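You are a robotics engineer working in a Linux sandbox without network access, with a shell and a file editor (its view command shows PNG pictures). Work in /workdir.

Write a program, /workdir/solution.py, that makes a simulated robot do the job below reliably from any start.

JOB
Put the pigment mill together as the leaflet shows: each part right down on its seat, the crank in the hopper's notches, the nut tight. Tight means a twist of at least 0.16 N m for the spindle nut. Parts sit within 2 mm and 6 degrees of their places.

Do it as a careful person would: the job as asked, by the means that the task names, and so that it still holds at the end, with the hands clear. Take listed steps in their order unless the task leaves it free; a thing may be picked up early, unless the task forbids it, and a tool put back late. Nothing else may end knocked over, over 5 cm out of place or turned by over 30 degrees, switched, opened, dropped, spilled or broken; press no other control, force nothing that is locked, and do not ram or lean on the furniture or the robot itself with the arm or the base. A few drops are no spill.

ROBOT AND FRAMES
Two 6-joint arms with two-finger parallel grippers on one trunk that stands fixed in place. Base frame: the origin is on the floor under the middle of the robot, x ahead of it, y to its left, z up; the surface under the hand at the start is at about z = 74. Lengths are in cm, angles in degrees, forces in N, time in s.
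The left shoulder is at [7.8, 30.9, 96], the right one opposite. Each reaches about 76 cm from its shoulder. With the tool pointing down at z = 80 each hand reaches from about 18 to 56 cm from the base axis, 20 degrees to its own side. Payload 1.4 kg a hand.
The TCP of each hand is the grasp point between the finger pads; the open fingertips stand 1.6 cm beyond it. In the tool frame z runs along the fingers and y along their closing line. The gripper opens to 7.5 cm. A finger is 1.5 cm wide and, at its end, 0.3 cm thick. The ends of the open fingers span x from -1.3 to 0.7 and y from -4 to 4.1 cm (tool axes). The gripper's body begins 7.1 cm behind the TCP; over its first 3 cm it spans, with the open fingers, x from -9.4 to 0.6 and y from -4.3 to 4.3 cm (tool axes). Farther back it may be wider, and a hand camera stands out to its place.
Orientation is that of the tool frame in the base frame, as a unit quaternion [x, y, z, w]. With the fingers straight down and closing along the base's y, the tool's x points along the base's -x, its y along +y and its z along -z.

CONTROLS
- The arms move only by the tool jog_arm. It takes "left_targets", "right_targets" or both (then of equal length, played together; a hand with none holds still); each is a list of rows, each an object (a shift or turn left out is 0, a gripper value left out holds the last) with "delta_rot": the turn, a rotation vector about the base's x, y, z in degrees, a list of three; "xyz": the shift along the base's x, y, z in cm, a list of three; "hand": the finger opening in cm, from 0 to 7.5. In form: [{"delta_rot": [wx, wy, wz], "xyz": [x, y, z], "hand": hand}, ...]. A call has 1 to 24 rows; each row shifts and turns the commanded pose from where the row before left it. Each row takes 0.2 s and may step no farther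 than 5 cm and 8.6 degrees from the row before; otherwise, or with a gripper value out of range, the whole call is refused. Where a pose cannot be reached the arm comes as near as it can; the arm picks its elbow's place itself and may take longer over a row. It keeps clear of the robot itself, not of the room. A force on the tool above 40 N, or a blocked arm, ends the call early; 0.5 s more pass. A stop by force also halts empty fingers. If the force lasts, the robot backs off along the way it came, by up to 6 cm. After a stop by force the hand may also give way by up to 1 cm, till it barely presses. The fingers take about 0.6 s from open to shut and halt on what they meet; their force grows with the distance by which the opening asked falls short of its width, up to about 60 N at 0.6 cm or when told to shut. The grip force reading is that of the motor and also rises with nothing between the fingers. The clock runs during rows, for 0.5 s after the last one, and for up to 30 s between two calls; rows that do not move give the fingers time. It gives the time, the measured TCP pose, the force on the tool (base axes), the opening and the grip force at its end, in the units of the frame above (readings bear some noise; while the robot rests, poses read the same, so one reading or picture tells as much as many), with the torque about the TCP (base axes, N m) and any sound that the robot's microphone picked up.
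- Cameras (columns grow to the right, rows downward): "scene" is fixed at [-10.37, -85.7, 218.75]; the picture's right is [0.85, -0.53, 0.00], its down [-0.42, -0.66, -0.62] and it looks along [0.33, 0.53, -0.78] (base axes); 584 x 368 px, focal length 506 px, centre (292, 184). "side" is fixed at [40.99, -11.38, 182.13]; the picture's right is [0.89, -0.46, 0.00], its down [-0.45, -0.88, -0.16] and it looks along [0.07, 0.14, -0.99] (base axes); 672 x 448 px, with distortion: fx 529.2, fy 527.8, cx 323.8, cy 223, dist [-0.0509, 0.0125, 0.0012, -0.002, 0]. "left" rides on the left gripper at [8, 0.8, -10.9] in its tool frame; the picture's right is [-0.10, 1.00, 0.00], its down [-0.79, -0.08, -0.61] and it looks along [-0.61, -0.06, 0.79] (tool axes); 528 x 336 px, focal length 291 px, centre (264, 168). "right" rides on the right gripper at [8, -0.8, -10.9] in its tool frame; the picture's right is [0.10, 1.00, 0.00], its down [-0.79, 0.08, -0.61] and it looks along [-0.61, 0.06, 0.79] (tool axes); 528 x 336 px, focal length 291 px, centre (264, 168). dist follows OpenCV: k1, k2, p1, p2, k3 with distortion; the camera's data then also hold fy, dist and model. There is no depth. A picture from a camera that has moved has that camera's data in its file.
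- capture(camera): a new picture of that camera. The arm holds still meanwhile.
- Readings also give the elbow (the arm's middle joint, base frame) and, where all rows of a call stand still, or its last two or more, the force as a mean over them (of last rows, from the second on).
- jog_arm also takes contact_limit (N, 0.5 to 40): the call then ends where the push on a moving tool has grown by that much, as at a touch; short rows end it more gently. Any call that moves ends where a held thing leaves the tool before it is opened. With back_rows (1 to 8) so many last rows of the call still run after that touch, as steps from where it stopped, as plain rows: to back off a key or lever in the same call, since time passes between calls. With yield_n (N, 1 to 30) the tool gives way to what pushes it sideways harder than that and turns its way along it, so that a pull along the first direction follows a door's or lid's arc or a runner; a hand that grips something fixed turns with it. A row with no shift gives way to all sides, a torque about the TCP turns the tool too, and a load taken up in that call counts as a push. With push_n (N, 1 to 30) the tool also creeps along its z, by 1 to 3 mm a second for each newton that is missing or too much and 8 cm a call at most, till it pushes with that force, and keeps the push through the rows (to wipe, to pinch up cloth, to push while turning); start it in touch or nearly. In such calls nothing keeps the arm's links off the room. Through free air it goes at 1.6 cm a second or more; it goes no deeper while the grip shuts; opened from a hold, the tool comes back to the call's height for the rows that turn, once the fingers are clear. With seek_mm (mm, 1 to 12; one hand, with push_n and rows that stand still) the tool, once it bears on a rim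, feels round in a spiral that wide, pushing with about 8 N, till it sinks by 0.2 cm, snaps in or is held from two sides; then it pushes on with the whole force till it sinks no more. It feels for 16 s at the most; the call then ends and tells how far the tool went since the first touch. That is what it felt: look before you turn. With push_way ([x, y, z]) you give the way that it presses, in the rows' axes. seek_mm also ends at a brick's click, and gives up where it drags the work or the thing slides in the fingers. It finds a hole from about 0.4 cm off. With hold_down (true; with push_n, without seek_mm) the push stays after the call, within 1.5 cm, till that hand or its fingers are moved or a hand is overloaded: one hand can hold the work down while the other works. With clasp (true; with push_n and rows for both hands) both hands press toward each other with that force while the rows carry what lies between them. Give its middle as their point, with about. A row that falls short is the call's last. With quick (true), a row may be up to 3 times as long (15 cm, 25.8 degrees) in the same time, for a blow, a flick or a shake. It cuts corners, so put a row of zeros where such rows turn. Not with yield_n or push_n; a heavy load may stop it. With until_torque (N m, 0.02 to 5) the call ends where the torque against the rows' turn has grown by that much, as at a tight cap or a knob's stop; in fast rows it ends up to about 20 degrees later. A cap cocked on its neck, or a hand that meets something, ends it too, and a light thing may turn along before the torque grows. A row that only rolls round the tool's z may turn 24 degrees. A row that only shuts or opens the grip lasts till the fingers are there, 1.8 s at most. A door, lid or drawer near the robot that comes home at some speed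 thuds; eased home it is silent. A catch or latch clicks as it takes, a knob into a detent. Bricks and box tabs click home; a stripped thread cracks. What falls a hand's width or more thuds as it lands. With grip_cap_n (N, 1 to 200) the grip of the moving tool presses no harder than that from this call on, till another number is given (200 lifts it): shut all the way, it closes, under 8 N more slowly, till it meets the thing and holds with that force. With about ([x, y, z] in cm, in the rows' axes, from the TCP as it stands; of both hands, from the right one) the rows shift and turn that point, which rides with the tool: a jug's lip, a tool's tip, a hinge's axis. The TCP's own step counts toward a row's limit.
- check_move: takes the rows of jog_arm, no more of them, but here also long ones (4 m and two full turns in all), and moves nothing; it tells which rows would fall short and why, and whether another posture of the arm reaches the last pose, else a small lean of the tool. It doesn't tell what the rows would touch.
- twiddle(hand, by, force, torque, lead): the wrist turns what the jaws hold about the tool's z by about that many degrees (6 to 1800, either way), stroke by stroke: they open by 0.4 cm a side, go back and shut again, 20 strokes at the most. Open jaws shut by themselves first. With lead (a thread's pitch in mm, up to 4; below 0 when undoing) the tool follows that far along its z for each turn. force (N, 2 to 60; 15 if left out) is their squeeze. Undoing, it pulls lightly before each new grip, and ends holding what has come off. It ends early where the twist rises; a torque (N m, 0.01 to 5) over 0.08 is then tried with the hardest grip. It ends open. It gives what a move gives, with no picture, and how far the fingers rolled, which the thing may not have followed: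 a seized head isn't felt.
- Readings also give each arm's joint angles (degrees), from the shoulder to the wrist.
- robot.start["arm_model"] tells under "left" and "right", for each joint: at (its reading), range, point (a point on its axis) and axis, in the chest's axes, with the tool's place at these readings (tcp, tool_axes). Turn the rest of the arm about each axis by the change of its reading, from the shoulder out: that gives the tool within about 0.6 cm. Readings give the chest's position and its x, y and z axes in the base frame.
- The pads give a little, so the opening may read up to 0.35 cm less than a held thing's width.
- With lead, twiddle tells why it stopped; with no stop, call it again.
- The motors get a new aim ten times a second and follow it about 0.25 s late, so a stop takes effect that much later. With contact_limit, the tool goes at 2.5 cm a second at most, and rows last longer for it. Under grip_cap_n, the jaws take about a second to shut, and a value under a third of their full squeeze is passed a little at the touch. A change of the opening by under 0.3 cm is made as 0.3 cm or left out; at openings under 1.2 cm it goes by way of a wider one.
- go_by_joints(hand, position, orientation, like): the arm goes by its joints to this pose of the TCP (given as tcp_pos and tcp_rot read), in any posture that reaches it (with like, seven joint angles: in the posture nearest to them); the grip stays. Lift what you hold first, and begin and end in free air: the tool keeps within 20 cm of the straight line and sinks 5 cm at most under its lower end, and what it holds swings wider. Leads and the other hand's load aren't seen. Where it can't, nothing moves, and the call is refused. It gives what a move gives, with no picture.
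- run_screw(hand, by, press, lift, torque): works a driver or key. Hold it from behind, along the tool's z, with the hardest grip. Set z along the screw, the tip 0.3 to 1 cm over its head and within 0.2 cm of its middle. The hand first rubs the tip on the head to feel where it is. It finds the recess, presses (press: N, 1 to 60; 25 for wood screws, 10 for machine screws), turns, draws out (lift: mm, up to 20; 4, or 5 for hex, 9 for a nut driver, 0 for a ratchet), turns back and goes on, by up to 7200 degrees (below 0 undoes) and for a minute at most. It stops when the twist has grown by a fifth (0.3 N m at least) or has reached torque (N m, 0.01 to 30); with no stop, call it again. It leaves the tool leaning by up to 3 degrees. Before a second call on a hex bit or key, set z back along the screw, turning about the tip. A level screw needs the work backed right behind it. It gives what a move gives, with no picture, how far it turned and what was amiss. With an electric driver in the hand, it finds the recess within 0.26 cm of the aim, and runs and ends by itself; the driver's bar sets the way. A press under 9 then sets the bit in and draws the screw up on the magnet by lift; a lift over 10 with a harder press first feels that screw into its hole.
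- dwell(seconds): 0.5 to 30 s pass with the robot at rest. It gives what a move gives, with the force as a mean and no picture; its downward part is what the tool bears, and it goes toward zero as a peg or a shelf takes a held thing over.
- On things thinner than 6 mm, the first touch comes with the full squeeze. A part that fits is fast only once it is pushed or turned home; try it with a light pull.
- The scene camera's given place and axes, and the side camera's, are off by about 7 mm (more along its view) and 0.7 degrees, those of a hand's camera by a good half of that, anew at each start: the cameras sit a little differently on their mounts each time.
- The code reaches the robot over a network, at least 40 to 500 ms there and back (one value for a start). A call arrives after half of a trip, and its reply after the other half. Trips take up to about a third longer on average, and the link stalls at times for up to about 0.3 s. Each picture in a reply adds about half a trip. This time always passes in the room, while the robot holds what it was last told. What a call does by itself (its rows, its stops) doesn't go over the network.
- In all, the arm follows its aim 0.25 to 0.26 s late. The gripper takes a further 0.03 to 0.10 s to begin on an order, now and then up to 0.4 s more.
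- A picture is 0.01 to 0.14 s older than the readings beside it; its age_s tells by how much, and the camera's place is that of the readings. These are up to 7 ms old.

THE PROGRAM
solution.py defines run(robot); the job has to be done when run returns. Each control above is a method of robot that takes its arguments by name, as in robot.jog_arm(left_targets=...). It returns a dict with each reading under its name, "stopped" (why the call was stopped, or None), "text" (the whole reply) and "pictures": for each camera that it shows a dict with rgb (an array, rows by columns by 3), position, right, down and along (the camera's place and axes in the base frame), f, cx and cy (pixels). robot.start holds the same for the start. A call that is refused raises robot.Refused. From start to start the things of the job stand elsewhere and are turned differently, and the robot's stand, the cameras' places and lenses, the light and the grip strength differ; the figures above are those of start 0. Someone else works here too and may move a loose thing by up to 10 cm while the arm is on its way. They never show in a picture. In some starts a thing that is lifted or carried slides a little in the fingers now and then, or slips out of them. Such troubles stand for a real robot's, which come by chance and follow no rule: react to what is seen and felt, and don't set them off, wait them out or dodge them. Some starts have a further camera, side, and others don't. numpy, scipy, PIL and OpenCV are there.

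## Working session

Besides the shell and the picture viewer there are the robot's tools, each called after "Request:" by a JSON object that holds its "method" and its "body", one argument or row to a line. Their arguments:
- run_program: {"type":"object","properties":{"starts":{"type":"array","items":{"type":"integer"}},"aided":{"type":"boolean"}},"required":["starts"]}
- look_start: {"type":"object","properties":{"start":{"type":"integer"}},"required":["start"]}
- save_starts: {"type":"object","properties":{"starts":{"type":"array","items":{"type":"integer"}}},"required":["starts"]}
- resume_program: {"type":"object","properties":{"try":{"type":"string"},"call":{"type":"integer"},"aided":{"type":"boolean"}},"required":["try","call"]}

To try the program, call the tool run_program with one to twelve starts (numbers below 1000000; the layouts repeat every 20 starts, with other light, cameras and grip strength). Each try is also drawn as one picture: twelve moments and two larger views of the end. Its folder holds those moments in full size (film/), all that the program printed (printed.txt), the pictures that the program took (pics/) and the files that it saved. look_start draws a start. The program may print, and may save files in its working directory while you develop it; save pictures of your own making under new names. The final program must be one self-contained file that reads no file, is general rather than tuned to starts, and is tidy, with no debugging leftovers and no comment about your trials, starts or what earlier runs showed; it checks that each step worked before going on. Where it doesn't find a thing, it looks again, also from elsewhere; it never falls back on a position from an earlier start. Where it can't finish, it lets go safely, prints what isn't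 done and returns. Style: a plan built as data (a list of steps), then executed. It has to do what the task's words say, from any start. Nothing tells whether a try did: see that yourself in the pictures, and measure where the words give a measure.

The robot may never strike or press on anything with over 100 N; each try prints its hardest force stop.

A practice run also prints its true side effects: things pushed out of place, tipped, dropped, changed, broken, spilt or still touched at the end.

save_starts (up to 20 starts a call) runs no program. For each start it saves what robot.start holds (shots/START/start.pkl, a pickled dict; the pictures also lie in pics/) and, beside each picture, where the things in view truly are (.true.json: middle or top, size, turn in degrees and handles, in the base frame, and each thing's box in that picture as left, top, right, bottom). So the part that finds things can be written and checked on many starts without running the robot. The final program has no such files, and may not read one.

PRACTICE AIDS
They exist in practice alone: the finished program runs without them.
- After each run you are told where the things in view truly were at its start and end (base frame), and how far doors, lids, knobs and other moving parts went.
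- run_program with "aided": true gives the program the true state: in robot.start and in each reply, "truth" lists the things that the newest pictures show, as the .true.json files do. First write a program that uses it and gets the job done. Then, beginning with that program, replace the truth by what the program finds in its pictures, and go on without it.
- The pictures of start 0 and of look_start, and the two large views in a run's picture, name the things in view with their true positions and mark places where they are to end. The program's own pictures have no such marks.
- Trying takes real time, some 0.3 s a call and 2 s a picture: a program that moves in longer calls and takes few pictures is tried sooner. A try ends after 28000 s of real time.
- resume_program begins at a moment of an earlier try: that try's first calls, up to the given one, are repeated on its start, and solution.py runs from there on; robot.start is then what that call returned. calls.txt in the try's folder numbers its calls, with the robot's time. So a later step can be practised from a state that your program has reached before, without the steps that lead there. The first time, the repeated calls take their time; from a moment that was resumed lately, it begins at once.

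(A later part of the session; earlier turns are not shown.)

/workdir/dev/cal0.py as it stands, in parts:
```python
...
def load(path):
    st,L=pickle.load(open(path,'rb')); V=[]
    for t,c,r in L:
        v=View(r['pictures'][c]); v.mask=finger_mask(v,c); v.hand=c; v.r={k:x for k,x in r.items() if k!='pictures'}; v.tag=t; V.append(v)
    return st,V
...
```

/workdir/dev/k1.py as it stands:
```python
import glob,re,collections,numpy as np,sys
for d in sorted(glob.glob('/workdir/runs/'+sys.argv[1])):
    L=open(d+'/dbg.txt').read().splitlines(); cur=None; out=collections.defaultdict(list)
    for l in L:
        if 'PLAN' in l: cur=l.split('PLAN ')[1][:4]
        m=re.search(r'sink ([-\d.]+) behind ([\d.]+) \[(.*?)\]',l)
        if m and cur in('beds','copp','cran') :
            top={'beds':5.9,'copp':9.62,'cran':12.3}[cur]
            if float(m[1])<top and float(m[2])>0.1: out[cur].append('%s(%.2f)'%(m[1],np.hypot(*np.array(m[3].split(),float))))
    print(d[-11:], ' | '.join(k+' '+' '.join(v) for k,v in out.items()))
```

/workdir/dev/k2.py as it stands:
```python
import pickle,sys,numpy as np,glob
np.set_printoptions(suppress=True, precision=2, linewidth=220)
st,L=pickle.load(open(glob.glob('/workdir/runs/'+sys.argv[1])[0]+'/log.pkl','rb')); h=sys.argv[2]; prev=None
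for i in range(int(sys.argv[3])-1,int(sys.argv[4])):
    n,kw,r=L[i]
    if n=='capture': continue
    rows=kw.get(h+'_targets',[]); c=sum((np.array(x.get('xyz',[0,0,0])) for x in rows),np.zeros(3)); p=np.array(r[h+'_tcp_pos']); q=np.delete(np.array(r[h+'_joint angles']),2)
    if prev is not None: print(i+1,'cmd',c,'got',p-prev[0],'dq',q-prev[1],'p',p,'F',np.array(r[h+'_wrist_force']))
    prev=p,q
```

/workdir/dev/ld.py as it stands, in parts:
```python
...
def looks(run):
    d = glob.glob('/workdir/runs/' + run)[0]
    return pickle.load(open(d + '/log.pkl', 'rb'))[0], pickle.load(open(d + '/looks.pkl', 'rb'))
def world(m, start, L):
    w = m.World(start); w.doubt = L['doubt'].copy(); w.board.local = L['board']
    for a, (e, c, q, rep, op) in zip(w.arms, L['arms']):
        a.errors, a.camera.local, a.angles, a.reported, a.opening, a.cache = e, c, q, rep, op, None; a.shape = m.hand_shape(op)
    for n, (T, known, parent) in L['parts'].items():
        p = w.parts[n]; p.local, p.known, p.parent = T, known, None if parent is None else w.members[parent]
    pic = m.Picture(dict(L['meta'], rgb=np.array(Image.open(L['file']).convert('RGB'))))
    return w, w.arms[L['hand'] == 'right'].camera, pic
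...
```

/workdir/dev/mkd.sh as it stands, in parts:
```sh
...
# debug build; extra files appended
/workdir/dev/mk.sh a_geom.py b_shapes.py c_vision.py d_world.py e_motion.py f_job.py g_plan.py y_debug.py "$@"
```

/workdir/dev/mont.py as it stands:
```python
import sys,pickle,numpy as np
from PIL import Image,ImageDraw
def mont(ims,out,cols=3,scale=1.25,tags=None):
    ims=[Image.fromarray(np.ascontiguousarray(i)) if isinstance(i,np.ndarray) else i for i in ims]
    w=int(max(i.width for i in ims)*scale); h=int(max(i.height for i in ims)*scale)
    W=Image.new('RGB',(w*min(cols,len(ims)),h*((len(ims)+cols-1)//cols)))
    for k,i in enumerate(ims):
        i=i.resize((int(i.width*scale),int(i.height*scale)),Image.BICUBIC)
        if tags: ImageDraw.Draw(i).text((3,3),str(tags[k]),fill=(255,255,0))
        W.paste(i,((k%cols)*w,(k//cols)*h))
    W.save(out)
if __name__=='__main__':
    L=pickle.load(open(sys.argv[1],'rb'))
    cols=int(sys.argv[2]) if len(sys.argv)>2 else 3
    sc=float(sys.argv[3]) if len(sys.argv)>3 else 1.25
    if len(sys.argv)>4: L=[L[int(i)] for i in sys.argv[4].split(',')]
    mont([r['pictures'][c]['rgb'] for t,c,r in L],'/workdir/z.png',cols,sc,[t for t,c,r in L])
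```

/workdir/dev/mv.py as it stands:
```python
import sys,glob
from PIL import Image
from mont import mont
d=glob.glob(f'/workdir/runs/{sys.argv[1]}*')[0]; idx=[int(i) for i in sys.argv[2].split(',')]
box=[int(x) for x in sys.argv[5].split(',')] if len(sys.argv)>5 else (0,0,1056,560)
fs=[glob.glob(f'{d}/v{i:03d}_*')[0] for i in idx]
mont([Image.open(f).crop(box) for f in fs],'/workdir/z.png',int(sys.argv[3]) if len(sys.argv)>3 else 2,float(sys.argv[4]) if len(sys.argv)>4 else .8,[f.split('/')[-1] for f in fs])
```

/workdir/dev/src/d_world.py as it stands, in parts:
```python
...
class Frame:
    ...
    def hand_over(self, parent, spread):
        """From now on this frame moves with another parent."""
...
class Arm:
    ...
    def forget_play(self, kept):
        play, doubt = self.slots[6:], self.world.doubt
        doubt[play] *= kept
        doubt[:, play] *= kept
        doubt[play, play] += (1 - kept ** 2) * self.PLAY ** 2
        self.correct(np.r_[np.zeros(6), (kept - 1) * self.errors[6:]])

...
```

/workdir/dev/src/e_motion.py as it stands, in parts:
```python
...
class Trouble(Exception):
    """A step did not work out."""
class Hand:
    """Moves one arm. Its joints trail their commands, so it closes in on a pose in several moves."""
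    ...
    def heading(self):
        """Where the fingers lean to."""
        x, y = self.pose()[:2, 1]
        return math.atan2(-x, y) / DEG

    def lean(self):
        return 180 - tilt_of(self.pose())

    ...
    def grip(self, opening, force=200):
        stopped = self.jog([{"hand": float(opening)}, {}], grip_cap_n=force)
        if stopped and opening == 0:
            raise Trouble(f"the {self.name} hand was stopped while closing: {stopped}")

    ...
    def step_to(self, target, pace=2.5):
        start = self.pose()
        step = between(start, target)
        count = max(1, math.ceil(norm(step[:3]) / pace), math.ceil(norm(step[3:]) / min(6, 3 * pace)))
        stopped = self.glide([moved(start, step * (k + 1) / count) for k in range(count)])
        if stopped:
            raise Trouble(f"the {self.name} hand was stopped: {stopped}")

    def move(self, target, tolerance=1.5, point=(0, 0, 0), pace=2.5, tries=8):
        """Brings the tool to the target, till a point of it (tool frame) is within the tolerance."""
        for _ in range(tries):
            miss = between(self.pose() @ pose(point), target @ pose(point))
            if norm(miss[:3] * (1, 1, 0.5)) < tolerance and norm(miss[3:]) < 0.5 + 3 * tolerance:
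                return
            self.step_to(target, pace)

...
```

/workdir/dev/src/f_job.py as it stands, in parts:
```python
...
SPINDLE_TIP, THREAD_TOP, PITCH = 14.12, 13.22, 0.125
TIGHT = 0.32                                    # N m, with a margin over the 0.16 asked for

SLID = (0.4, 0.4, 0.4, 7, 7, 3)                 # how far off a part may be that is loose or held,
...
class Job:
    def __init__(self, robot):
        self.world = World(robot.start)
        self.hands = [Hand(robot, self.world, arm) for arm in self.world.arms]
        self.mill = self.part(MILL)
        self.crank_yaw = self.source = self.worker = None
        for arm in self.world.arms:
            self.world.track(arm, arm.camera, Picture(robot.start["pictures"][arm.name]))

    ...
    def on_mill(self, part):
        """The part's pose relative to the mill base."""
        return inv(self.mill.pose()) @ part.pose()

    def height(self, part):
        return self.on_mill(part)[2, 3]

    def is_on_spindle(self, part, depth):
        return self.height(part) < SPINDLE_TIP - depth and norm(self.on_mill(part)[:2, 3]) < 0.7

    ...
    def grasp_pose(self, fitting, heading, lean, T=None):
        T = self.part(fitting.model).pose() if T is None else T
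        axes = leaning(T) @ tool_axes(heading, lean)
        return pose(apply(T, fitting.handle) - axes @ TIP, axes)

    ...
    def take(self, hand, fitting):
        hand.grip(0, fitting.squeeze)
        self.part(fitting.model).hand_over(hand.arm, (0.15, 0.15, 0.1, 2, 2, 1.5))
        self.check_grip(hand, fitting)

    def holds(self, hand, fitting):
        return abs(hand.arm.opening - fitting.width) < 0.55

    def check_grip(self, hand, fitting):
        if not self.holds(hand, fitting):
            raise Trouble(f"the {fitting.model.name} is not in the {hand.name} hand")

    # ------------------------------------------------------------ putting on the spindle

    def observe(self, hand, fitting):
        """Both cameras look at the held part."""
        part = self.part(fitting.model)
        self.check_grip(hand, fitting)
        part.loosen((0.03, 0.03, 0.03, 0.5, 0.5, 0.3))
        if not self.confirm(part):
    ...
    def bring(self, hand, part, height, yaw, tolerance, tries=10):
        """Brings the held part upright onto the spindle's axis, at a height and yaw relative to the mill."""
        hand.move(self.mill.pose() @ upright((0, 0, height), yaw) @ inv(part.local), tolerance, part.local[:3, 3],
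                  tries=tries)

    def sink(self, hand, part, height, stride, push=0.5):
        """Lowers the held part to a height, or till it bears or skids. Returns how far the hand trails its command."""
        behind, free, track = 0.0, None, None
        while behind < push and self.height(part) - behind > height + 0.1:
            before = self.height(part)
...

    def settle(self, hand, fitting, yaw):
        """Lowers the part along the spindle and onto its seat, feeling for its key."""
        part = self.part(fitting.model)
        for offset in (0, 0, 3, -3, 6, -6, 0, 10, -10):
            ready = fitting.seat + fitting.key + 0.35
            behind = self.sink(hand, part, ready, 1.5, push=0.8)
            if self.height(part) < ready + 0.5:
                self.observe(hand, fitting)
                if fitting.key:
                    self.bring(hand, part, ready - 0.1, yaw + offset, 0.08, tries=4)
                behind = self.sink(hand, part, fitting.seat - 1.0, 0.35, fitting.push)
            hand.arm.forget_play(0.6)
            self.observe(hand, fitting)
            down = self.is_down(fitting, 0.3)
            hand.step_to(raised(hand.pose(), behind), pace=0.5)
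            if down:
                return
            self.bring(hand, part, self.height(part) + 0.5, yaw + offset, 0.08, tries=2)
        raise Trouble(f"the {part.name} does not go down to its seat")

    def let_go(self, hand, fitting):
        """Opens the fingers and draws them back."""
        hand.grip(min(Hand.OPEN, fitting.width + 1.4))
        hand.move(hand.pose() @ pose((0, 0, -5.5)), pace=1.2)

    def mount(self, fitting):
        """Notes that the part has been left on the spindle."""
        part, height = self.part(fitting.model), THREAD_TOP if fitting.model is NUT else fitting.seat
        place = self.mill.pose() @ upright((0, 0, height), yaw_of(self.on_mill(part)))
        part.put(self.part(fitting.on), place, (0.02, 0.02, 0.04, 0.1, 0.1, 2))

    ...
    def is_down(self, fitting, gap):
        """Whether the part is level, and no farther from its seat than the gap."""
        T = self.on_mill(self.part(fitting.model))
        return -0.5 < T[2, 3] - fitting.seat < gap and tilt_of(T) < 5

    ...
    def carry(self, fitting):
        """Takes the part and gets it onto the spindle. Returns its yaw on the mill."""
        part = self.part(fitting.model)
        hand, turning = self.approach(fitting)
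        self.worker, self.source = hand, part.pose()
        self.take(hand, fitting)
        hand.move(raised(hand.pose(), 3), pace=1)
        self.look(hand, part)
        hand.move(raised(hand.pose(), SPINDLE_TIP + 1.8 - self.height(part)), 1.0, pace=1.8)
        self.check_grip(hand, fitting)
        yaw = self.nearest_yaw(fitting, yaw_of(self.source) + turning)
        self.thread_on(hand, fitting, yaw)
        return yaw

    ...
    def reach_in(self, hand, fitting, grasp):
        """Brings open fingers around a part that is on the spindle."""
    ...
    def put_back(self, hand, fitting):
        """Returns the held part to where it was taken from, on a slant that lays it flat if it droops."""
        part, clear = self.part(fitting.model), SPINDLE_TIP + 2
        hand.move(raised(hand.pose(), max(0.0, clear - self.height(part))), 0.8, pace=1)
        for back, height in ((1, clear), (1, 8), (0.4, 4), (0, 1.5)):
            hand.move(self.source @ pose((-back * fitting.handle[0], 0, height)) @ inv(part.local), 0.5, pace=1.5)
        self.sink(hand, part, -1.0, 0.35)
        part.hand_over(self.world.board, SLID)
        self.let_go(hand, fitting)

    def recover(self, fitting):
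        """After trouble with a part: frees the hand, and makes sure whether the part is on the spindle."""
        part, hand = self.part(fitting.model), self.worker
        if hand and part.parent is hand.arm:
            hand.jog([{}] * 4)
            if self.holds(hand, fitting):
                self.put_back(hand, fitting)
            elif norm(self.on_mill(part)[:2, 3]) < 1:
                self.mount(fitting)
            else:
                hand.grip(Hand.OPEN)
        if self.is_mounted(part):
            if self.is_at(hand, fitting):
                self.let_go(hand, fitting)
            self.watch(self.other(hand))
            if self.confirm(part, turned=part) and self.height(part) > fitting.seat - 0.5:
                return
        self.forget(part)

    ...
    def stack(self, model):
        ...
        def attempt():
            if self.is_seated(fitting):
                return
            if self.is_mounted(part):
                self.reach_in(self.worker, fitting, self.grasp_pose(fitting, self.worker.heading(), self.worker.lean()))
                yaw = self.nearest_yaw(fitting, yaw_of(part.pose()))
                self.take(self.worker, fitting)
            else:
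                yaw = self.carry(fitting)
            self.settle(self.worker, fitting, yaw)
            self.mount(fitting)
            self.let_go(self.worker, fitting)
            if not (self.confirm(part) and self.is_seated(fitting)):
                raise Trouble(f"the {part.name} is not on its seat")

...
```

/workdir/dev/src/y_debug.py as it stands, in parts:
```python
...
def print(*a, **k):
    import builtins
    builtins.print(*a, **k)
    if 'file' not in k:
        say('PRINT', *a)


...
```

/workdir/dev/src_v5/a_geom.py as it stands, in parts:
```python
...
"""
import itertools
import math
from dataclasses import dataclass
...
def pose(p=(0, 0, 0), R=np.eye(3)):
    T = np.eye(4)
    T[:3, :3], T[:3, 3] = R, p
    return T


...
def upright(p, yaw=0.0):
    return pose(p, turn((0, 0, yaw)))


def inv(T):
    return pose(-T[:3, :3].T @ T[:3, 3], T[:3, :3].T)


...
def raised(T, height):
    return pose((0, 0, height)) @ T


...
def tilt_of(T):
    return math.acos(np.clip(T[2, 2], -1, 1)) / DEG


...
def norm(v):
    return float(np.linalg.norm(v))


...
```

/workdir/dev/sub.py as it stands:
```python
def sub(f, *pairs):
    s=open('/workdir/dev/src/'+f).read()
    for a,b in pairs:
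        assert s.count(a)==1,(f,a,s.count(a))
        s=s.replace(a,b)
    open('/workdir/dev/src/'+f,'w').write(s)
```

```bash
cd /workdir/dev; export OMP_NUM_THREADS=1; python3 k2.py '018_start53' left 212 300; python3 k1.py '01[78]*'
```

```text
213 cmd [ 0.47  0.13 -0.34] got [-0.19  0.08 -0.67] dq [ 0.1  0.5  0.1  0.3  0.1 -0.3] p [54.14 -2.25 92.2 ] F [-4.5  2.6 -1.4]
214 cmd [-0.01  0.01 -0.41] got [ 0.01 -0.01 -0.18] dq [ 0.   0.   0.5 -0.5  0.   0. ] p [54.15 -2.26 92.02] F [ 0.4 -1.1  0.8]
215 cmd [0. 0. 0.] got [-0.01  0.   -0.13] dq [ 0.   0.   0.3 -0.3  0.   0. ] p [54.14 -2.26 91.89] F [ 0.5 -0.1  0.5]
218 cmd [-0.04  0.02 -1.68] got [-0.07  0.02 -1.48] dq [ 0.1  0.5  2.4 -2.7  0.1  0. ] p [54.07 -2.24 90.41] F [-0.3 -0.9  0.7]
219 cmd [-0.    0.   -1.52] got [ 0.04 -0.05 -1.51] dq [ 0.   0.8  2.1 -2.9  0.   0. ] p [54.11 -2.29 88.9 ] F [ 0.6 -0.5  1.1]
220 cmd [-0.02  0.01 -0.41] got [ 0.07  0.03 -0.41] dq [-0.1  0.2  0.6 -0.8  0.   0. ] p [54.18 -2.26 88.49] F [0.8 0.  0.2]
221 cmd [0. 0. 0.] got [ 0.01 -0.04 -0.04] dq [ 0.1  0.   0.1 -0.3  0.   0. ] p [54.19 -2.3  88.45] F [-0.3 -0.1  0.7]
224 cmd [-0.02 -1.17  0.87] got [ 0.09 -0.81  0.55] dq [ 0.4  0.1 -0.8 -0.5 -0.6  0. ] p [54.28 -3.11 89.  ] F [-1.5  1.8 -1.3]
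225 cmd [-0.09  0.35 -0.23] got [ 0.02  0.1  -0.18] dq [-0.2 -0.1  0.5 -0.5 -0.3 -0.4] p [54.3  -3.01 88.82] F [ 0.7 -0.9 -0.5]
226 cmd [-0.16  0.36 -0.11] got [-0.08  0.09 -0.09] dq [0.1 0.  0.2 0.  0.2 0.2] p [54.22 -2.92 88.73] F [ 2.3 -1.4 -1.3]
227 cmd [-0.07 -0.1   0.1 ] got [-0.1  -0.05 -0.05] dq [0.1 0.  0.1 0.1 0.1 0.2] p [54.12 -2.97 88.68] F [ 3.4 -2.  -0.9]
228 cmd [ 0.12 -0.08 -0.83] got [ 0.06  0.05 -0.36] dq [-0.1  0.1  0.7 -0.9  0.   0. ] p [54.18 -2.92 88.32] F [ 2.3 -1.1  4.6]
229 cmd [-0.02  0.01 -0.45] got [ 0.15 -0.1  -0.06] dq [ 0.   0.1  0.3 -0.9  0.   0. ] p [54.33 -3.02 88.26] F [0.9 0.3 6.8]
230 cmd [ 0.08 -0.05 -0.29] got [ 0.08 -0.02 -0.05] dq [ 0.   0.   0.2 -0.5  0.   0. ] p [54.41 -3.04 88.21] F [-2.2  1.8  6.6]
231 cmd [0. 0. 0.] got [ 0.01 -0.01 -0.01] dq [ 0.   0.1 -0.1  0.   0.   0. ] p [54.42 -3.05 88.2 ] F [-4.6  1.8  6.6]
234 cmd [-0.11  0.07  1.09] got [-0.04  0.06  0.23] dq [-0.1 -0.2 -0.3  0.6  0.   0. ] p [54.38 -2.99 88.43] F [-3.7  2.  -1.9]
235 cmd [-0.11  0.26  0.51] got [-0.25  0.3   0.18] dq [-0.1 -0.7  0.5  0.8 -0.3 -0.4] p [54.13 -2.69 88.61] F [ 2.  -2.7 -2.9]
236 cmd [ 0.08 -0.11  0.32] got [ 0.04 -0.03  0.31] dq [-0.2  0.  -0.8  0.8 -0.6 -0.1] p [54.17 -2.72 88.92] F [ 1.1 -1.5 -2.2]
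237 cmd [ 0.09 -0.06 -0.58] got [-0.18 -0.01 -0.24] dq [ 0.1  0.1  0.3  0.  -0.1  0. ] p [53.99 -2.73 88.68] F [ 2.3 -1.2 -0.3]
240 cmd [0.45 0.06 0.59] got [ 0.2   0.06 -0.08] dq [-0.1 -0.1  0.7 -1.2  0.2  0. ] p [54.19 -2.67 88.6 ] F [ 6.7 -3.4 -1.4]
241 cmd [ 0.1  -0.11  0.21] got [ 0.13 -0.06  0.17] dq [ 0.  -0.1  0.  -0.4  0.   0. ] p [54.32 -2.73 88.77] F [-0.3 -0.7 -3.3]
242 cmd [-0.06  0.04 -0.86] got [ 0.05 -0.05 -0.3 ] dq [ 0.   0.   0.9 -1.4  0.1  0. ] p [54.37 -2.78 88.47] F [ 2.9 -2.4  0.2]
243 cmd [ 0.05 -0.03 -0.47] got [ 0.15 -0.11 -0.12] dq [ 0.   0.1  0.4 -1.   0.   0. ] p [54.52 -2.89 88.35] F [ 1.1 -1.3  2.8]
244 cmd [ 0.1  -0.07 -0.27] got [ 0.15 -0.07 -0.02] dq [ 0.   0.1  0.3 -0.9  0.   0. ] p [54.67 -2.96 88.33] F [ 0.  -0.5  4. ]
245 cmd [ 0.08 -0.05 -0.19] got [ 0.09 -0.09 -0.08] dq [ 0.   0.1  0.1 -0.5  0.   0. ] p [54.76 -3.05 88.25] F [-4.9  2.9  5.8]
246 cmd [0. 0. 0.] got [0.01 0.   0.  ] dq [0. 0. 0. 0. 0. 0.] p [54.77 -3.05 88.25] F [-4.1  3.1  5.5]
249 cmd [-0.09  0.06  1.21] got [0.06 0.04 0.38] dq [ 0.  -0.2 -0.5  0.6  0.   0. ] p [54.83 -3.01 88.63] F [-1.3  0.9 -2.1]
250 cmd [-0.18  0.53  0.43] got [-0.55  0.9   0.01] dq [-0.5 -2.2  3.6 -1.2  0.   0.2] p [54.28 -2.11 88.64] F [ 5.3 -3.1 -1.5]
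251 cmd [ 0.07 -0.3   0.34] got [ 0.14 -0.32  0.33] dq [ 0.1 -0.3  0.6 -1.5  0.   0.6] p [54.42 -2.43 88.97] F [ 1.3 -1.9 -3.1]
252 cmd [-0.1   0.06 -1.08] got [-0.06  0.05 -0.55] dq [ 0.   0.1  1.  -1.2  0.   0.2] p [54.36 -2.38 88.42] F [ 1.9 -1.2  0.1]
253 cmd [0. 0. 0.] got [ 0.03 -0.09  0.07] dq [ 0.1  0.   0.1 -0.3  0.   0.1] p [54.39 -2.47 88.49] F [ 2.2 -1.2  0.6]
256 cmd [-0.26 -0.32  0.41] got [-0.27 -0.42  0.02] dq [ 0.9  0.  -0.1  0.1  2.   2.1] p [54.12 -2.89 88.51] F [ 3.2 -2.7 -1.8]
257 cmd [0.14 0.11 0.31] got [ 0.37 -0.05  0.65] dq [ 0.   0.  -1.1  0.4  0.6  0.5] p [54.49 -2.94 89.16] F [-2.7  1.5 -2. ]
258 cmd [-0.4   0.05 -0.51] got [-0.32  0.23 -0.47] dq [-0.2  0.   0.5  0.4 -0.4 -0.1] p [54.17 -2.71 88.69] F [ 2.7 -2.9 -0.5]
259 cmd [ 0.26 -0.22  0.35] got [ 0.18 -0.17  0.3 ] dq [ 0.1  0.  -0.5  0.1  0.  -0.5] p [54.35 -2.88 88.99] F [-4.4  2.1 -2.3]
260 cmd [ 0.14 -0.1  -0.36] got [-0.05  0.08 -0.24] dq [ 0.   0.1  0.3 -0.3 -0.1  0. ] p [54.3  -2.8  88.75] F [ 0.7 -0.4  0.4]
261 cmd [ 0.   -0.   -0.35] got [-0.04  0.01 -0.31] dq [ 0.   0.   0.7 -0.8  0.   0. ] p [54.26 -2.79 88.44] F [-0.3  0.8  0.8]
262 cmd [-0.07  0.05 -0.51] got [ 0.08 -0.03 -0.26] dq [ 0.   0.2  0.6 -1.2  0.1 -0.2] p [54.34 -2.82 88.18] F [-1.9  2.   3.7]
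263 cmd [ 0.08 -0.05 -0.35] got [ 0.14 -0.17 -0.13] dq [ 0.   0.2  0.4 -1.1 -0.2 -0.1] p [54.48 -2.99 88.05] F [-1.2  1.9  7.3]
264 cmd [0. 0. 0.] got [ 0.02 -0.02  0.  ] dq [ 0.   0.   0.  -0.1  0.   0. ] p [54.5  -3.01 88.05] F [-1.1  1.3  6.1]
267 cmd [ 0.07 -0.05  1.  ] got [ 0.19 -0.14  0.52] dq [ 0.  -0.1 -0.8  0.4  0.   0. ] p [54.69 -3.15 88.57] F [-3.5  3.3 -0.8]
268 cmd [-0.17  0.18  0.79] got [-0.49  0.56  0.11] dq [-0.3 -2.8  6.1 -5.4 -0.2  0.8] p [54.2  -2.59 88.68] F [ 5.  -3.4 -1.2]
269 cmd [ 0.02 -0.14  0.39] got [-0.05 -0.18  0.29] dq [ 0.  -0.6  0.9 -1.3 -0.4  0.5] p [54.15 -2.77 88.97] F [ 5.  -3.3 -1. ]
270 cmd [-0.08  0.05 -0.86] got [-0.11 -0.01 -0.44] dq [ 0.   0.1  1.1 -1.4 -0.3  0. ] p [54.04 -2.78 88.53] F [ 0.4  0.5 -1.1]
271 cmd [0. 0. 0.] got [ 0.02 -0.01  0.02] dq [ 0.   0.  -0.1  0.   0.   0. ] p [54.06 -2.79 88.55] F [-2.7  1.6 -0.8]
274 cmd [0.26 0.2  0.11] got [ 0.78 -0.05  0.74] dq [-1.4  0.6 -2.2  0.9 -4.8 -4.3] p [54.84 -2.84 89.29] F [-6.3  3.5 -1. ]
275 cmd [-0.54  0.32 -0.76] got [-0.63  0.28 -0.84] dq [ 0.   0.1  0.7  1.1 -0.9 -1.8] p [54.21 -2.56 88.45] F [ 0.9 -0.2 -0.2]
276 cmd [ 0.37 -0.03  0.43] got [ 0.11 -0.06  0.24] dq [ 0.   0.  -0.4  0.3  0.2  0.1] p [54.32 -2.62 88.69] F [-4.7  3.3 -1.6]
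277 cmd [ 0.07  0.05 -0.12] got [ 0.02  0.03 -0.15] dq [ 0.1  0.1 -0.1  0.   0.4  0.5] p [54.34 -2.59 88.54] F [0.8 0.  0.3]
278 cmd [-0.03  0.02 -0.58] got [ 0.06  0.1  -0.41] dq [-0.1  0.2  0.8 -1.3  0.5  0.4] p [54.4  -2.49 88.13] F [-4.5  4.   0.3]
279 cmd [-0.01  0.   -0.48] got [ 0.07 -0.07 -0.08] dq [ 0.1  0.2  0.  -0.3  0.   0.1] p [54.47 -2.56 88.05] F [-1.9  1.   5.1]
280 cmd [-0.    0.   -0.35] got [ 0.07 -0.04 -0.08] dq [-0.1  0.1  0.4 -1.   0.   0.1] p [54.54 -2.6  87.97] F [-4.1  2.2  7.6]
281 cmd [0. 0. 0.] got [ 0.07 -0.02 -0.02] dq [ 0.   0.   0.1 -0.3 -0.1  0. ] p [54.61 -2.62 87.95] F [-2.6  2.2  7.2]
284 cmd [ 0.05 -0.03  1.06] got [ 0.07 -0.02  0.27] dq [ 0.  -0.2  0.  -0.1 -0.1  0. ] p [54.68 -2.64 88.22] F [ 0.8 -0.5 -0.9]
285 cmd [-0.24 -0.01  0.5 ] got [-0.24  0.22  0.04] dq [-0.3 -1.3  3.1 -3.3 -0.5  0.5] p [54.44 -2.42 88.26] F [ 7.  -4.9 -1.9]
286 cmd [0.13 0.12 0.43] got [-0.06 -0.03  0.51] dq [ 0.1 -0.8  0.7 -0.6  0.2  0. ] p [54.38 -2.45 88.77] F [ 2.2 -1.1 -2.7]
287 cmd [-0.08  0.05 -0.61] got [-0.15  0.08 -0.37] dq [ 0.1  0.1  0.5 -0.3  0.1  0. ] p [54.23 -2.37 88.4 ] F [ 3.  -2.9 -0.2]
288 cmd [0. 0. 0.] got [ 0.01  0.01 -0.03] dq [-0.1  0.   0.2 -0.2  0.   0. ] p [54.24 -2.36 88.37] F [ 4.1 -2.1 -0.1]
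291 cmd [-0.02 -0.16  0.62] got [-0.19 -0.21  0.19] dq [ 2.1 -0.7  0.8 -1.   8.   6.5] p [54.05 -2.57 88.56] F [ 5.5 -2.3 -2. ]
292 cmd [ 0.34 -0.09  0.01] got [0.18 0.11 0.02] dq [ 0.1  0.1 -0.1 -0.1  1.2  1.1] p [54.23 -2.46 88.58] F [-3.2  2.4 -1.7]
293 cmd [ 0.03 -0.16  0.13] got [ 0.19 -0.04  0.26] dq [-0.1  0.  -0.3 -0.1 -0.2 -0.1] p [54.42 -2.5  88.84] F [-1.3  0.2 -0.4]
294 cmd [-0.2  -0.12 -0.19] got [-0.18 -0.11 -0.11] dq [ 0.1  0.   0.2  0.  -0.5 -0.4] p [54.24 -2.61 88.73] F [ 1.6 -1.8 -0.6]
295 cmd [-0.15  0.1  -0.64] got [-0.14 -0.03 -0.37] dq [ 0.   0.1  1.1 -1.5 -0.2 -0.1] p [54.1  -2.64 88.36] F [-1.7  1.1 -1. ]
296 cmd [ 0.   -0.   -0.45] got [ 0.07 -0.1  -0.14] dq [ 0.1  0.3  0.  -0.4  0.   0. ] p [54.17 -2.74 88.22] F [-0.7  1.5  3. ]
297 cmd [-0.    0.   -0.35] got [ 0.11 -0.05 -0.07] dq [-0.1  0.1  0.2 -1.  -0.1  0. ] p [54.28 -2.79 88.15] F [-2.7  0.8  7.3]
298 cmd [0. 0. 0.] got [ 0.02 -0.08 -0.01] dq [ 0.   0.   0.3 -0.6 -0.1  0. ] p [54.3  -2.87 88.14] F [-1.8  2.2  5.7]
299 cmd [0. 0. 0.] got [0. 0. 0.] dq [ 0.   0.   0.  -0.1  0.   0. ] p [54.3  -2.87 88.14] F [-1.9  1.   5.4]
017_start22 beds 4.33(0.07) | copp 9.23(0.51) 8.48(0.21) | cran 11.49(0.33)
017_start40 beds 5.47(0.21) 4.21(0.16) | copp 8.49(0.05) | cran 11.49(0.10)
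017_start41 beds 4.35(0.06) | copp 8.71(0.13) | cran 11.43(0.25)
017_start42 beds 4.35(0.09) | copp 8.68(0.13) | cran 11.42(0.07)
017_start43 beds 4.26(0.07) | copp 8.63(0.26) | cran 11.41(0.36)
017_start44 beds 4.43(0.05) | copp 9.01(0.75) 8.58(0.31) | cran 11.33(0.27)
017_start45 beds -0.37(17.02) 4.27(0.04) | copp 8.47(0.20) | cran 11.49(0.41)
017_start46 beds 4.34(0.25) | copp 8.64(0.21) | cran 11.53(0.10)
017_start47 beds 4.47(0.16) | copp 8.5(0.23) | cran 11.4(0.22)
017_start48 beds 4.38(0.00) | copp 8.66(0.13) | cran 11.41(0.38)
017_start49 beds 4.38(0.02) | copp 8.77(0.26) | cran 11.26(0.58)
017_start50 beds 4.35(0.04) | copp 8.51(0.16) | cran 11.46(0.12)
018_start45 beds 4.35(0.12) | copp 8.41(0.19) | cran 11.53(0.07)
018_start51 beds 4.34(0.09) | copp 8.58(0.11) | cran 11.33(0.17)
018_start52 beds 4.31(0.05) | copp 8.61(0.20) | cran 11.27(0.20)
018_start53 beds 4.27(0.12) | copp 9.28(0.34) 9.3(0.65) 9.11(0.38) 9.11(0.15) 9.26(0.22) 9.14(0.69) 9.23(0.39) 9.24(0.45) 9.28(0.13)
018_start54 beds 4.4(0.04) | copp 8.64(0.09) | cran 11.46(0.11)
018_start55 beds 4.28(0.04) | copp 8.72(0.23) | cran 11.42(0.23)
018_start56 beds 4.35(0.18) | copp 8.64(0.15) | cran 11.35(0.31)
018_start57 beds 4.51(0.21) | copp 8.67(0.11) | cran 11.35(0.16)
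018_start58 beds 4.33(0.02) | copp 8.52(0.17) | cran 11.46(0.29)
018_start59 beds 4.37(0.13) | copp 8.59(0.11) | cran 11.53(0.16)
018_start60 beds 4.31(0.05) | copp 8.63(0.06) | cran 11.5(0.17)
018_start61 beds 4.36(0.01) | copp 8.66(0.07) | cran 11.43(0.30)
```

```bash
cd /workdir/dev; export OMP_NUM_THREADS=1; python3 mv.py 018_start53 51,52,77,78 2 1.6 300,0,800,330; grep -h "runner" /workdir/runs/018_start53/dbg.txt | tail -5 | cut -c1-220
```

```text
[ 144  194.2]    runner stone rel [-0.02  0.12 12.93] yaw -90.8 (mill -1.2) tilt [0.28 0.36] TRUE [54.4, -2.0, 89.7] yaw -90.0 tilt 0 foot 88.2 F [-0.3  0.1  1.3] w 5.38
[ 151  202.8]    runner stone rel [0.01 0.03 6.72] yaw -90.9 (mill -1.2) tilt [ 0.28 -0.16] TRUE [54.4, -2.0, 83.6] yaw -90.0 tilt 1 foot 82.0 F [-0.7 -0.5  0.5] w 5.38
[ 157  209.0]    runner stone rel [0.03 0.06 6.6 ] yaw -91.0 (mill -1.3) tilt [ 0.12 -0.1 ] TRUE [54.5, -1.9, 83.4] yaw -90.0 tilt 0 foot 81.9 F [-6.5 -3.7 15.3] w 5.38
[ 163  217.2]    runner stone rel [0.   0.04 6.61] yaw -90.6 (mill -1.5) tilt [-0.05 -0.05] TRUE [54.5, -1.9, 83.4] yaw -90.0 tilt 0 foot 81.9 F [ 0.  -0.3 -0.6] w 6.86
[ 419  550.0] PRINT Stopped: gave up on the copper hopper. Not done: seat the hopper on the runner's square; lay the crank in the hopper's notches; screw the nut onto the spindle; turn the crank as the leaflet shows it; 
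```

View /workdir/z.png

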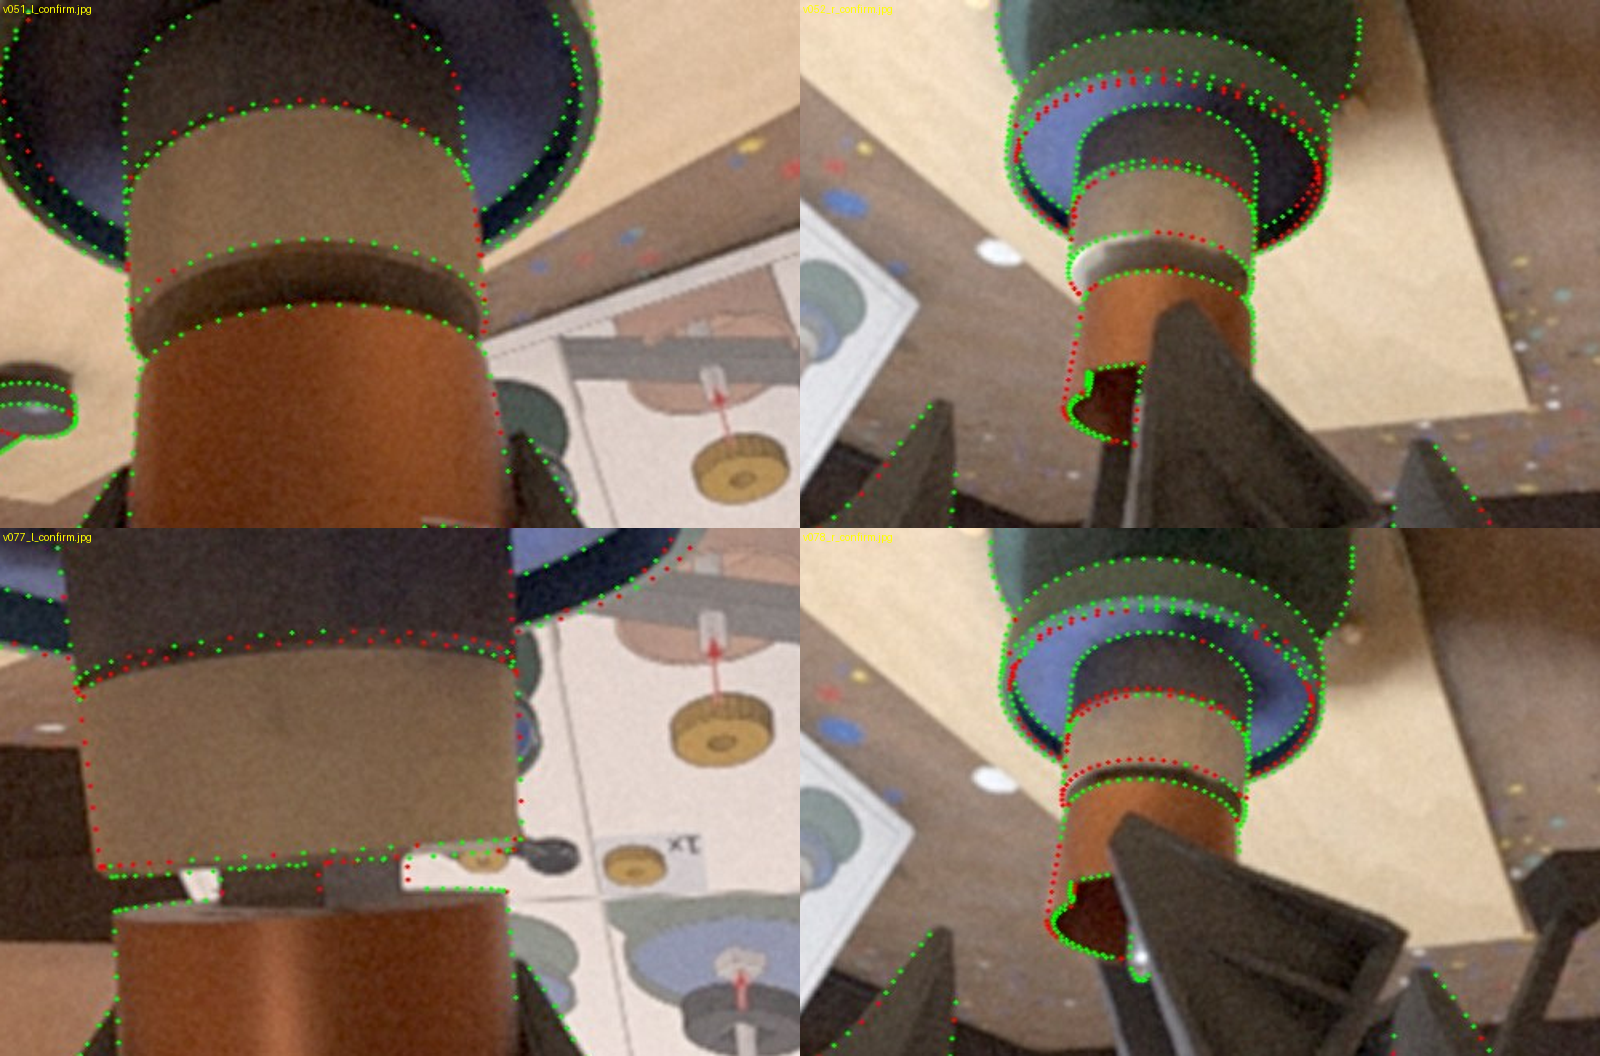

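```bash
cd /workdir/dev; cat > k3.py <<'E'
import pickle,sys,numpy as np,glob
np.set_printoptions(suppress=True, precision=2, linewidth=220)
st,L=pickle.load(open(glob.glob('/workdir/runs/'+sys.argv[1])[0]+'/log.pkl','rb'))
for i in range(int(sys.argv[2])-1,min(len(L),int(sys.argv[3]))):
    n,kw,r=L[i]
    if n!='capture': continue
    print(i+1,kw['camera'],' | '.join(f"{t['name'][:4]} {t['centre']} y{t['yaw']} t{t['tilt']} f{t['foot_top_z']}" for t in r.get('truth',[]) if t['name'][:4] in sys.argv[4].split(',')))
E
python3 k3.py 018_start53 215 375 copp,runn | grep left; python3 - <<'E'
import pickle
st,L=pickle.load(open('/workdir/runs/018_start53/log.pkl','rb'))
print(L[335][2]['truth'])
E
```

```text
216 left runn [54.5, -1.9, 83.4] y-90.0 t0 f[81.9, 84.9] | copp [54.3, -1.7, 90.1] y-91.0 t0 f[88.4, 91.9]
222 left runn [54.5, -1.9, 83.4] y-90.0 t0 f[81.9, 84.9] | copp [54.3, -1.7, 86.7] y-91.0 t1 f[85.0, 88.4]
232 left runn [54.5, -1.9, 83.4] y-90.0 t0 f[81.9, 84.9] | copp [54.6, -2.5, 86.6] y-92.0 t0 f[84.9, 88.3]
238 left runn [54.5, -1.9, 83.4] y-90.0 t0 f[81.9, 84.9] | copp [54.0, -2.2, 86.9] y-92.0 t2 f[85.1, 88.7]
247 left runn [54.5, -2.0, 83.4] y-90.0 t0 f[81.9, 84.9] | copp [54.8, -2.6, 86.6] y-92.0 t0 f[84.9, 88.3]
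254 left runn [54.5, -2.0, 83.4] y-90.0 t0 f[81.9, 84.9] | copp [54.5, -1.9, 86.7] y-91.0 t1 f[84.9, 88.4]
265 left runn [54.5, -2.0, 83.4] y-90.0 t0 f[81.9, 84.9] | copp [54.7, -2.2, 86.4] y-90.0 t3 f[84.4, 88.3]
272 left runn [54.4, -2.0, 83.4] y-90.0 t0 f[81.9, 84.9] | copp [54.1, -2.2, 86.7] y-89.0 t1 f[84.9, 88.4]
282 left runn [54.5, -2.0, 83.4] y-91.0 t0 f[81.9, 84.9] | copp [54.6, -2.1, 86.3] y-95.0 t2 f[84.5, 88.2]
289 left runn [54.4, -2.0, 83.4] y-95.0 t0 f[81.9, 84.9] | copp [54.3, -1.8, 86.5] y-95.0 t1 f[84.8, 88.2]
300 left runn [54.5, -2.1, 83.4] y-94.0 t0 f[81.9, 84.9] | copp [54.5, -2.1, 86.4] y-87.0 t1 f[84.6, 88.1]
307 left runn [54.5, -2.1, 83.4] y-94.0 t0 f[81.9, 84.9] | copp [54.2, -2.1, 86.7] y-87.0 t1 f[85.0, 88.5]
319 left runn [54.6, -2.1, 83.4] y-95.0 t0 f[81.9, 84.9] | copp [54.8, -2.3, 86.3] y-100.0 t10 f[83.9, 88.6]
326 left runn [54.5, -2.1, 83.4] y-96.0 t0 f[81.9, 84.9] | copp [54.3, -2.2, 86.7] y-97.0 t7 f[84.6, 88.8]
337 left runn [54.5, -2.1, 83.4] y-95.0 t0 f[81.9, 84.9] | copp [54.5, -2.1, 86.3] y-91.0 t1 f[84.6, 88.1]
343 left runn [54.5, -2.1, 83.4] y-95.0 t0 f[81.9, 84.9] | copp [54.2, -2.1, 86.8] y-92.0 t2 f[85.0, 88.7]
354 left runn [54.5, -2.1, 83.4] y-95.0 t0 f[81.9, 84.9] | copp [54.6, -2.3, 86.4] y-84.0 t4 f[84.4, 88.4]
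361 left runn [54.4, -2.1, 83.4] y-95.0 t0 f[81.9, 84.9] | copp [54.5, -2.1, 87.0] y-82.0 t1 f[85.2, 88.7]
371 left runn [54.5, -2.1, 83.4] y-95.0 t0 f[81.9, 84.9] | copp [54.6, -2.2, 86.4] y-102.0 t1 f[84.7, 88.2]
[{'name': 'bedstone', 'centre': [54.5, -2.1, 80.9], 'size': [5.6, 5.6, 2.0], 'yaw': -90.0, 'tilt': 0, 'foot_top_z': [79.9, 81.9]}, {'name': 'runner stone', 'centre': [54.5, -2.1, 83.4], 'size': [5.6, 5.6, 3.0], 'yaw': -95.0, 'tilt': 0, 'foot_top_z': [81.9, 84.9]}, {'name': 'copper hopper', 'centre': [54.5, -2.1, 86.3], 'size': [5.5, 5.6, 3.4], 'yaw': -91.0, 'tilt': 1, 'foot_top_z': [84.6, 88.1]}, {'name': 'crank', 'centre': [59.8, -29.0, 78.1], 'size': [13.8, 3.2, 4.0], 'yaw': -90.0, 'tilt': 0, 'foot_top_z': [76.1, 80.1]}, {'name': 'spindle nut', 'centre': [51.4, -29.0, 76.0], 'size': [3.2, 3.2, 1.5], 'yaw': -90.0, 'tilt': 0, 'foot_top_z': [75.3, 76.8]}, {'name': 'mill base', 'centre': [54.5, -2.0, 82.3], 'size': [11.6, 11.6, 14.1], 'yaw': -90.0, 'tilt': 0, 'foot_top_z': [75.3, 89.4]}, {'name': 'kit board', 'centre': [57.8, -2.0, 75.0], 'size': [74.0, 20.0, 2.1], 'yaw': -90.0, 'tilt': 0, 'foot_top_z': [74.0, 76.1]}, {'name': 'leaflet', 'centre': [83.0, -11.2, 87.3], 'size': [42.0, 19.3, 26.5], 'yaw': -100.0, 'tilt': 0, 'foot_top_z': [74.0, 100.5]}]
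```

```bash
cd /workdir/dev; rm -rf src_v6; cp -r src src_v6; cat sub.py; cat src/z_exp.py; python3 - <<'E'
from sub import sub
sub('f_job.py',
('''        self.crank_yaw = self.source = self.worker = None
''','''        self.crank_yaw = self.worker = self.source = self.hold = None
'''),
('''        hand.move(self.mill.pose() @ upright((0, 0, height), yaw) @ inv(part.local), tolerance, part.local[:3, 3],
                  tries=tries)

    def sink(self, hand, part, height, stride, push=0.5):
        """Lowers the held part to a height, or till it bears or skids. Returns how far the hand trails its command."""
        behind, free, track = 0.0, None, None
''','''        target = self.mill.pose() @ upright((0, 0, height), yaw) @ inv(part.local)
        if 180 - tilt_of(target) > MOST_LEAN:
            raise Trouble(f"the {part.name} has turned too far in the fingers")
        hand.move(target, tolerance, part.local[:3, 3], tries=tries)

    def sink(self, hand, part, height, stride, push=0.5, behind=0.0):
        """Lowers the held part to a height, or till it bears or skids. Returns how far the hand trails its command."""
        free, track = None, None
'''),
('''    def settle(self, hand, fitting, yaw):
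        """Lowers the part along the spindle and onto its seat, feeling for its key."""
        part = self.part(fitting.model)
        for offset in (0, 0, 3, -3, 6, -6, 0, 10, -10):
            ready = fitting.seat + fitting.key + 0.35
            behind = self.sink(hand, part, ready, 1.5, push=0.8)
            if self.height(part) < ready + 0.5:
                self.observe(hand, fitting)
                if fitting.key:
                    self.bring(hand, part, ready - 0.1, yaw + offset, 0.08, tries=4)
                behind = self.sink(hand, part, fitting.seat - 1.0, 0.35, fitting.push)
            hand.arm.forget_play(0.6)
            self.observe(hand, fitting)
            down = self.is_down(fitting, 0.3)
            hand.step_to(raised(hand.pose(), behind), pace=0.5)
            if down:
                return
            self.bring(hand, part, self.height(part) + 0.5, yaw + offset, 0.08, tries=2)
        raise Trouble(f"the {part.name} does not go down to its seat")
''','''    def press(self, hand, fitting, behind=0.0):
        """Pushes the held part toward its seat, and looks. Returns how far the hand trails its command."""
        behind = self.sink(hand, self.part(fitting.model), fitting.seat - 1.0, 0.35, fitting.push, behind)
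        hand.arm.forget_play(0.6)
        self.observe(hand, fitting)
        return behind

    def stir(self, hand, part, yaw, sweep):
        """Keeps up the push, and works the part round the axis till its key drops in. Returns how far it sank."""
        start = self.height(part)
        for x, y, way in ((0, 0, 0), (0, 0, 1), (0, 0, -1), (1, 0, 0), (0, 1, 1), (-1, 0, 0), (0, -1, -1), (0, 0, 0)):
            place = upright((0.2 * x, 0.2 * y, min(start, self.height(part))), yaw + way * sweep)
            hand.step_to(self.mill.pose() @ place @ inv(part.local), pace=1)
            if self.height(part) < start - 0.35:
                break
        return max(0.0, start - self.height(part))

    def settle(self, hand, fitting, yaw):
        """Lowers the part along the spindle and onto its seat, feeling for its key."""
        part, ready = self.part(fitting.model), fitting.seat + fitting.key + 0.35
        for sweep in (4, 7, 10):
            behind = self.sink(hand, part, ready, 1.5, push=0.8)
            self.observe(hand, fitting)
            if self.height(part) < ready + 0.5:
                if fitting.key:
                    self.bring(hand, part, ready - 0.1, yaw, 0.08, tries=4)
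                behind = self.press(hand, fitting)
            if not self.is_down(fitting, 0.3):
                behind = self.press(hand, fitting, max(0.0, behind - self.stir(hand, part, yaw, sweep)))
            down = self.is_down(fitting, 0.3)
            hand.step_to(raised(hand.pose(), behind), pace=0.5)
            if down:
                return
            self.bring(hand, part, self.height(part) + 0.5, yaw, 0.08, tries=2)
        raise Trouble(f"the {part.name} does not go down to its seat")
'''),
('''        self.worker, self.source = hand, part.pose()
        self.take(hand, fitting)
''','''        self.worker, self.source, self.hold = hand, part.pose(), inv(part.pose()) @ hand.pose()
        self.take(hand, fitting)
'''),
('''            hand.move(self.source @ pose((-back * fitting.handle[0], 0, height)) @ inv(part.local), 0.5, pace=1.5)
        self.sink(hand, part, -1.0, 0.35)
        part.hand_over(self.world.board, SLID)
        self.let_go(hand, fitting)
''','''            hand.move(self.source @ pose((-back * fitting.handle[0], 0, height)) @ self.hold, 0.5, pace=1.5)
        self.set_down(hand, fitting, self.world.board, -1.0)

    def set_down(self, hand, fitting, support, height):
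        """Lowers the held part till it bears on what is under it, and leaves it there."""
        part = self.part(fitting.model)
        with contextlib.suppress(Trouble):
            self.sink(hand, part, height, 0.35, 0.3)
        part.hand_over(support, SLID)
        self.let_go(hand, fitting)
'''),
('''            if self.holds(hand, fitting):
                self.put_back(hand, fitting)
            elif norm(self.on_mill(part)[:2, 3]) < 1:
                self.mount(fitting)
            else:
                hand.grip(Hand.OPEN)
''','''            if not self.holds(hand, fitting):
                if norm(self.on_mill(part)[:2, 3]) < 1:
                    self.mount(fitting)
                else:
                    hand.grip(Hand.OPEN)
            elif self.is_on_spindle(part, 1.0) and self.height(part) < fitting.seat + fitting.key + 1.5:
                self.set_down(hand, fitting, self.part(fitting.on), fitting.seat)
            else:
                self.put_back(hand, fitting)
'''),
('''                self.reach_in(self.worker, fitting, self.grasp_pose(fitting, self.worker.heading(), self.worker.lean()))
''','''                lean = np.clip(self.worker.lean(), 40, 46)
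                self.reach_in(self.worker, fitting, self.grasp_pose(fitting, self.worker.heading(), lean))
'''),
('''TIGHT = 0.32 ''','''MOST_LEAN = 62                                  # beyond this the hand's camera comes near the board
TIGHT = 0.32 '''),
)
sub('a_geom.py',('import itertools\n','import contextlib\nimport itertools\n'))
E
```

```text
def sub(f, *pairs):
    s=open('/workdir/dev/src/'+f).read()
    for a,b in pairs:
        assert s.count(a)==1,(f,a,s.count(a))
        s=s.replace(a,b)
    open('/workdir/dev/src/'+f,'w').write(s)

def run(robot):
    job = load_state(Spy(robot))
    L, R = job.hands
    f = FITTINGS[4]; nut = job.part(NUT); mill = job.mill
    print([t for t in DBG['truth'] or [] if 'nut' in t['name']])
    def tr(n): return [(t['yaw'], t['foot_top_z'][0]) for t in DBG['truth'] or [] if t['name'] == n]
    def rep(tag):
        say(tag, 'hd', round(yaw_of(R.pose() @ inv(pose(R=tool_axes(0, 46)))), 1), 'nut', job.on_mill(nut)[:3, 3], 'F', R.arm.force, 'T', R.arm.torque, 'w', R.arm.opening, DBG['last']['right_finger_force'], tr('spindle nut'), tr('crank'), tr('mill base'))
    def G(hd, z):
        return job.grasp_pose(f, hd, 46, mill.pose() @ upright((0, 0, z)))
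    z = job.on_mill(nut)[2, 3]
    nut.hand_over(mill, (0.02, 0.02, 0.05, .5, .5, 1))
    R.grip(4.6)
    hi, lo = 80, -20
    R.move(G(hi, z), 0.15, TIP)
    for k in range(30):
        R.grip(0, 12)
        T0 = R.pose(); M = mill.pose()
        near = z < 12.47
        st = R.glide([M @ upright((0, 0, -a * .125 / 360), -a) @ inv(M) @ T0 for a in np.linspace(0, hi - lo, 48 if near else 15)[1:]], until_torque=0.12 if near else 0.2); rep('turned')
        if st:
            break
        R.grip(4.6); z -= 100 * .125 / 360
        R.glide([G(a, z) for a in np.linspace(lo, hi, 15)[1:]])
        nut.loosen((0.02, 0.02, 0.05, .3, .3, 0))
        if k % 3 == 0 or z < 12.55:
            job.look(R, nut, tag='open'); z = job.on_mill(nut)[2, 3]; say('   z', z, 'seat', job.seat_height(f))
        R.move(G(hi, z), 0.15, TIP, tries=3)
    print([t for t in DBG['truth'] or [] if 'nut' in t['name']])
    R.grip(4.6); rep('open')
    hd = yaw_of(R.pose() @ inv(pose(R=tool_axes(0, 46))))
    R.glide([G(a, z) for a in np.linspace(hd, 60, 15)[1:]]); job.look(R, nut, tag='open'); job.look(L, nut, tag='open'); z = job.on_mill(nut)[2, 3]; say('   z', z, 'seat', job.seat_height(f))
    R.move(G(60, z), 0.1, TIP)
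    save_state(job, 'snug')
    for force in (8, 15, 30, 60):
        R.grip(0, force); rep(f'shut {force}')
        for i in range(10):
            M = mill.pose()
            R.glide([M @ upright((0, 0, 0), -2) @ inv(M) @ R.pose(), ]); rep('  step')
```

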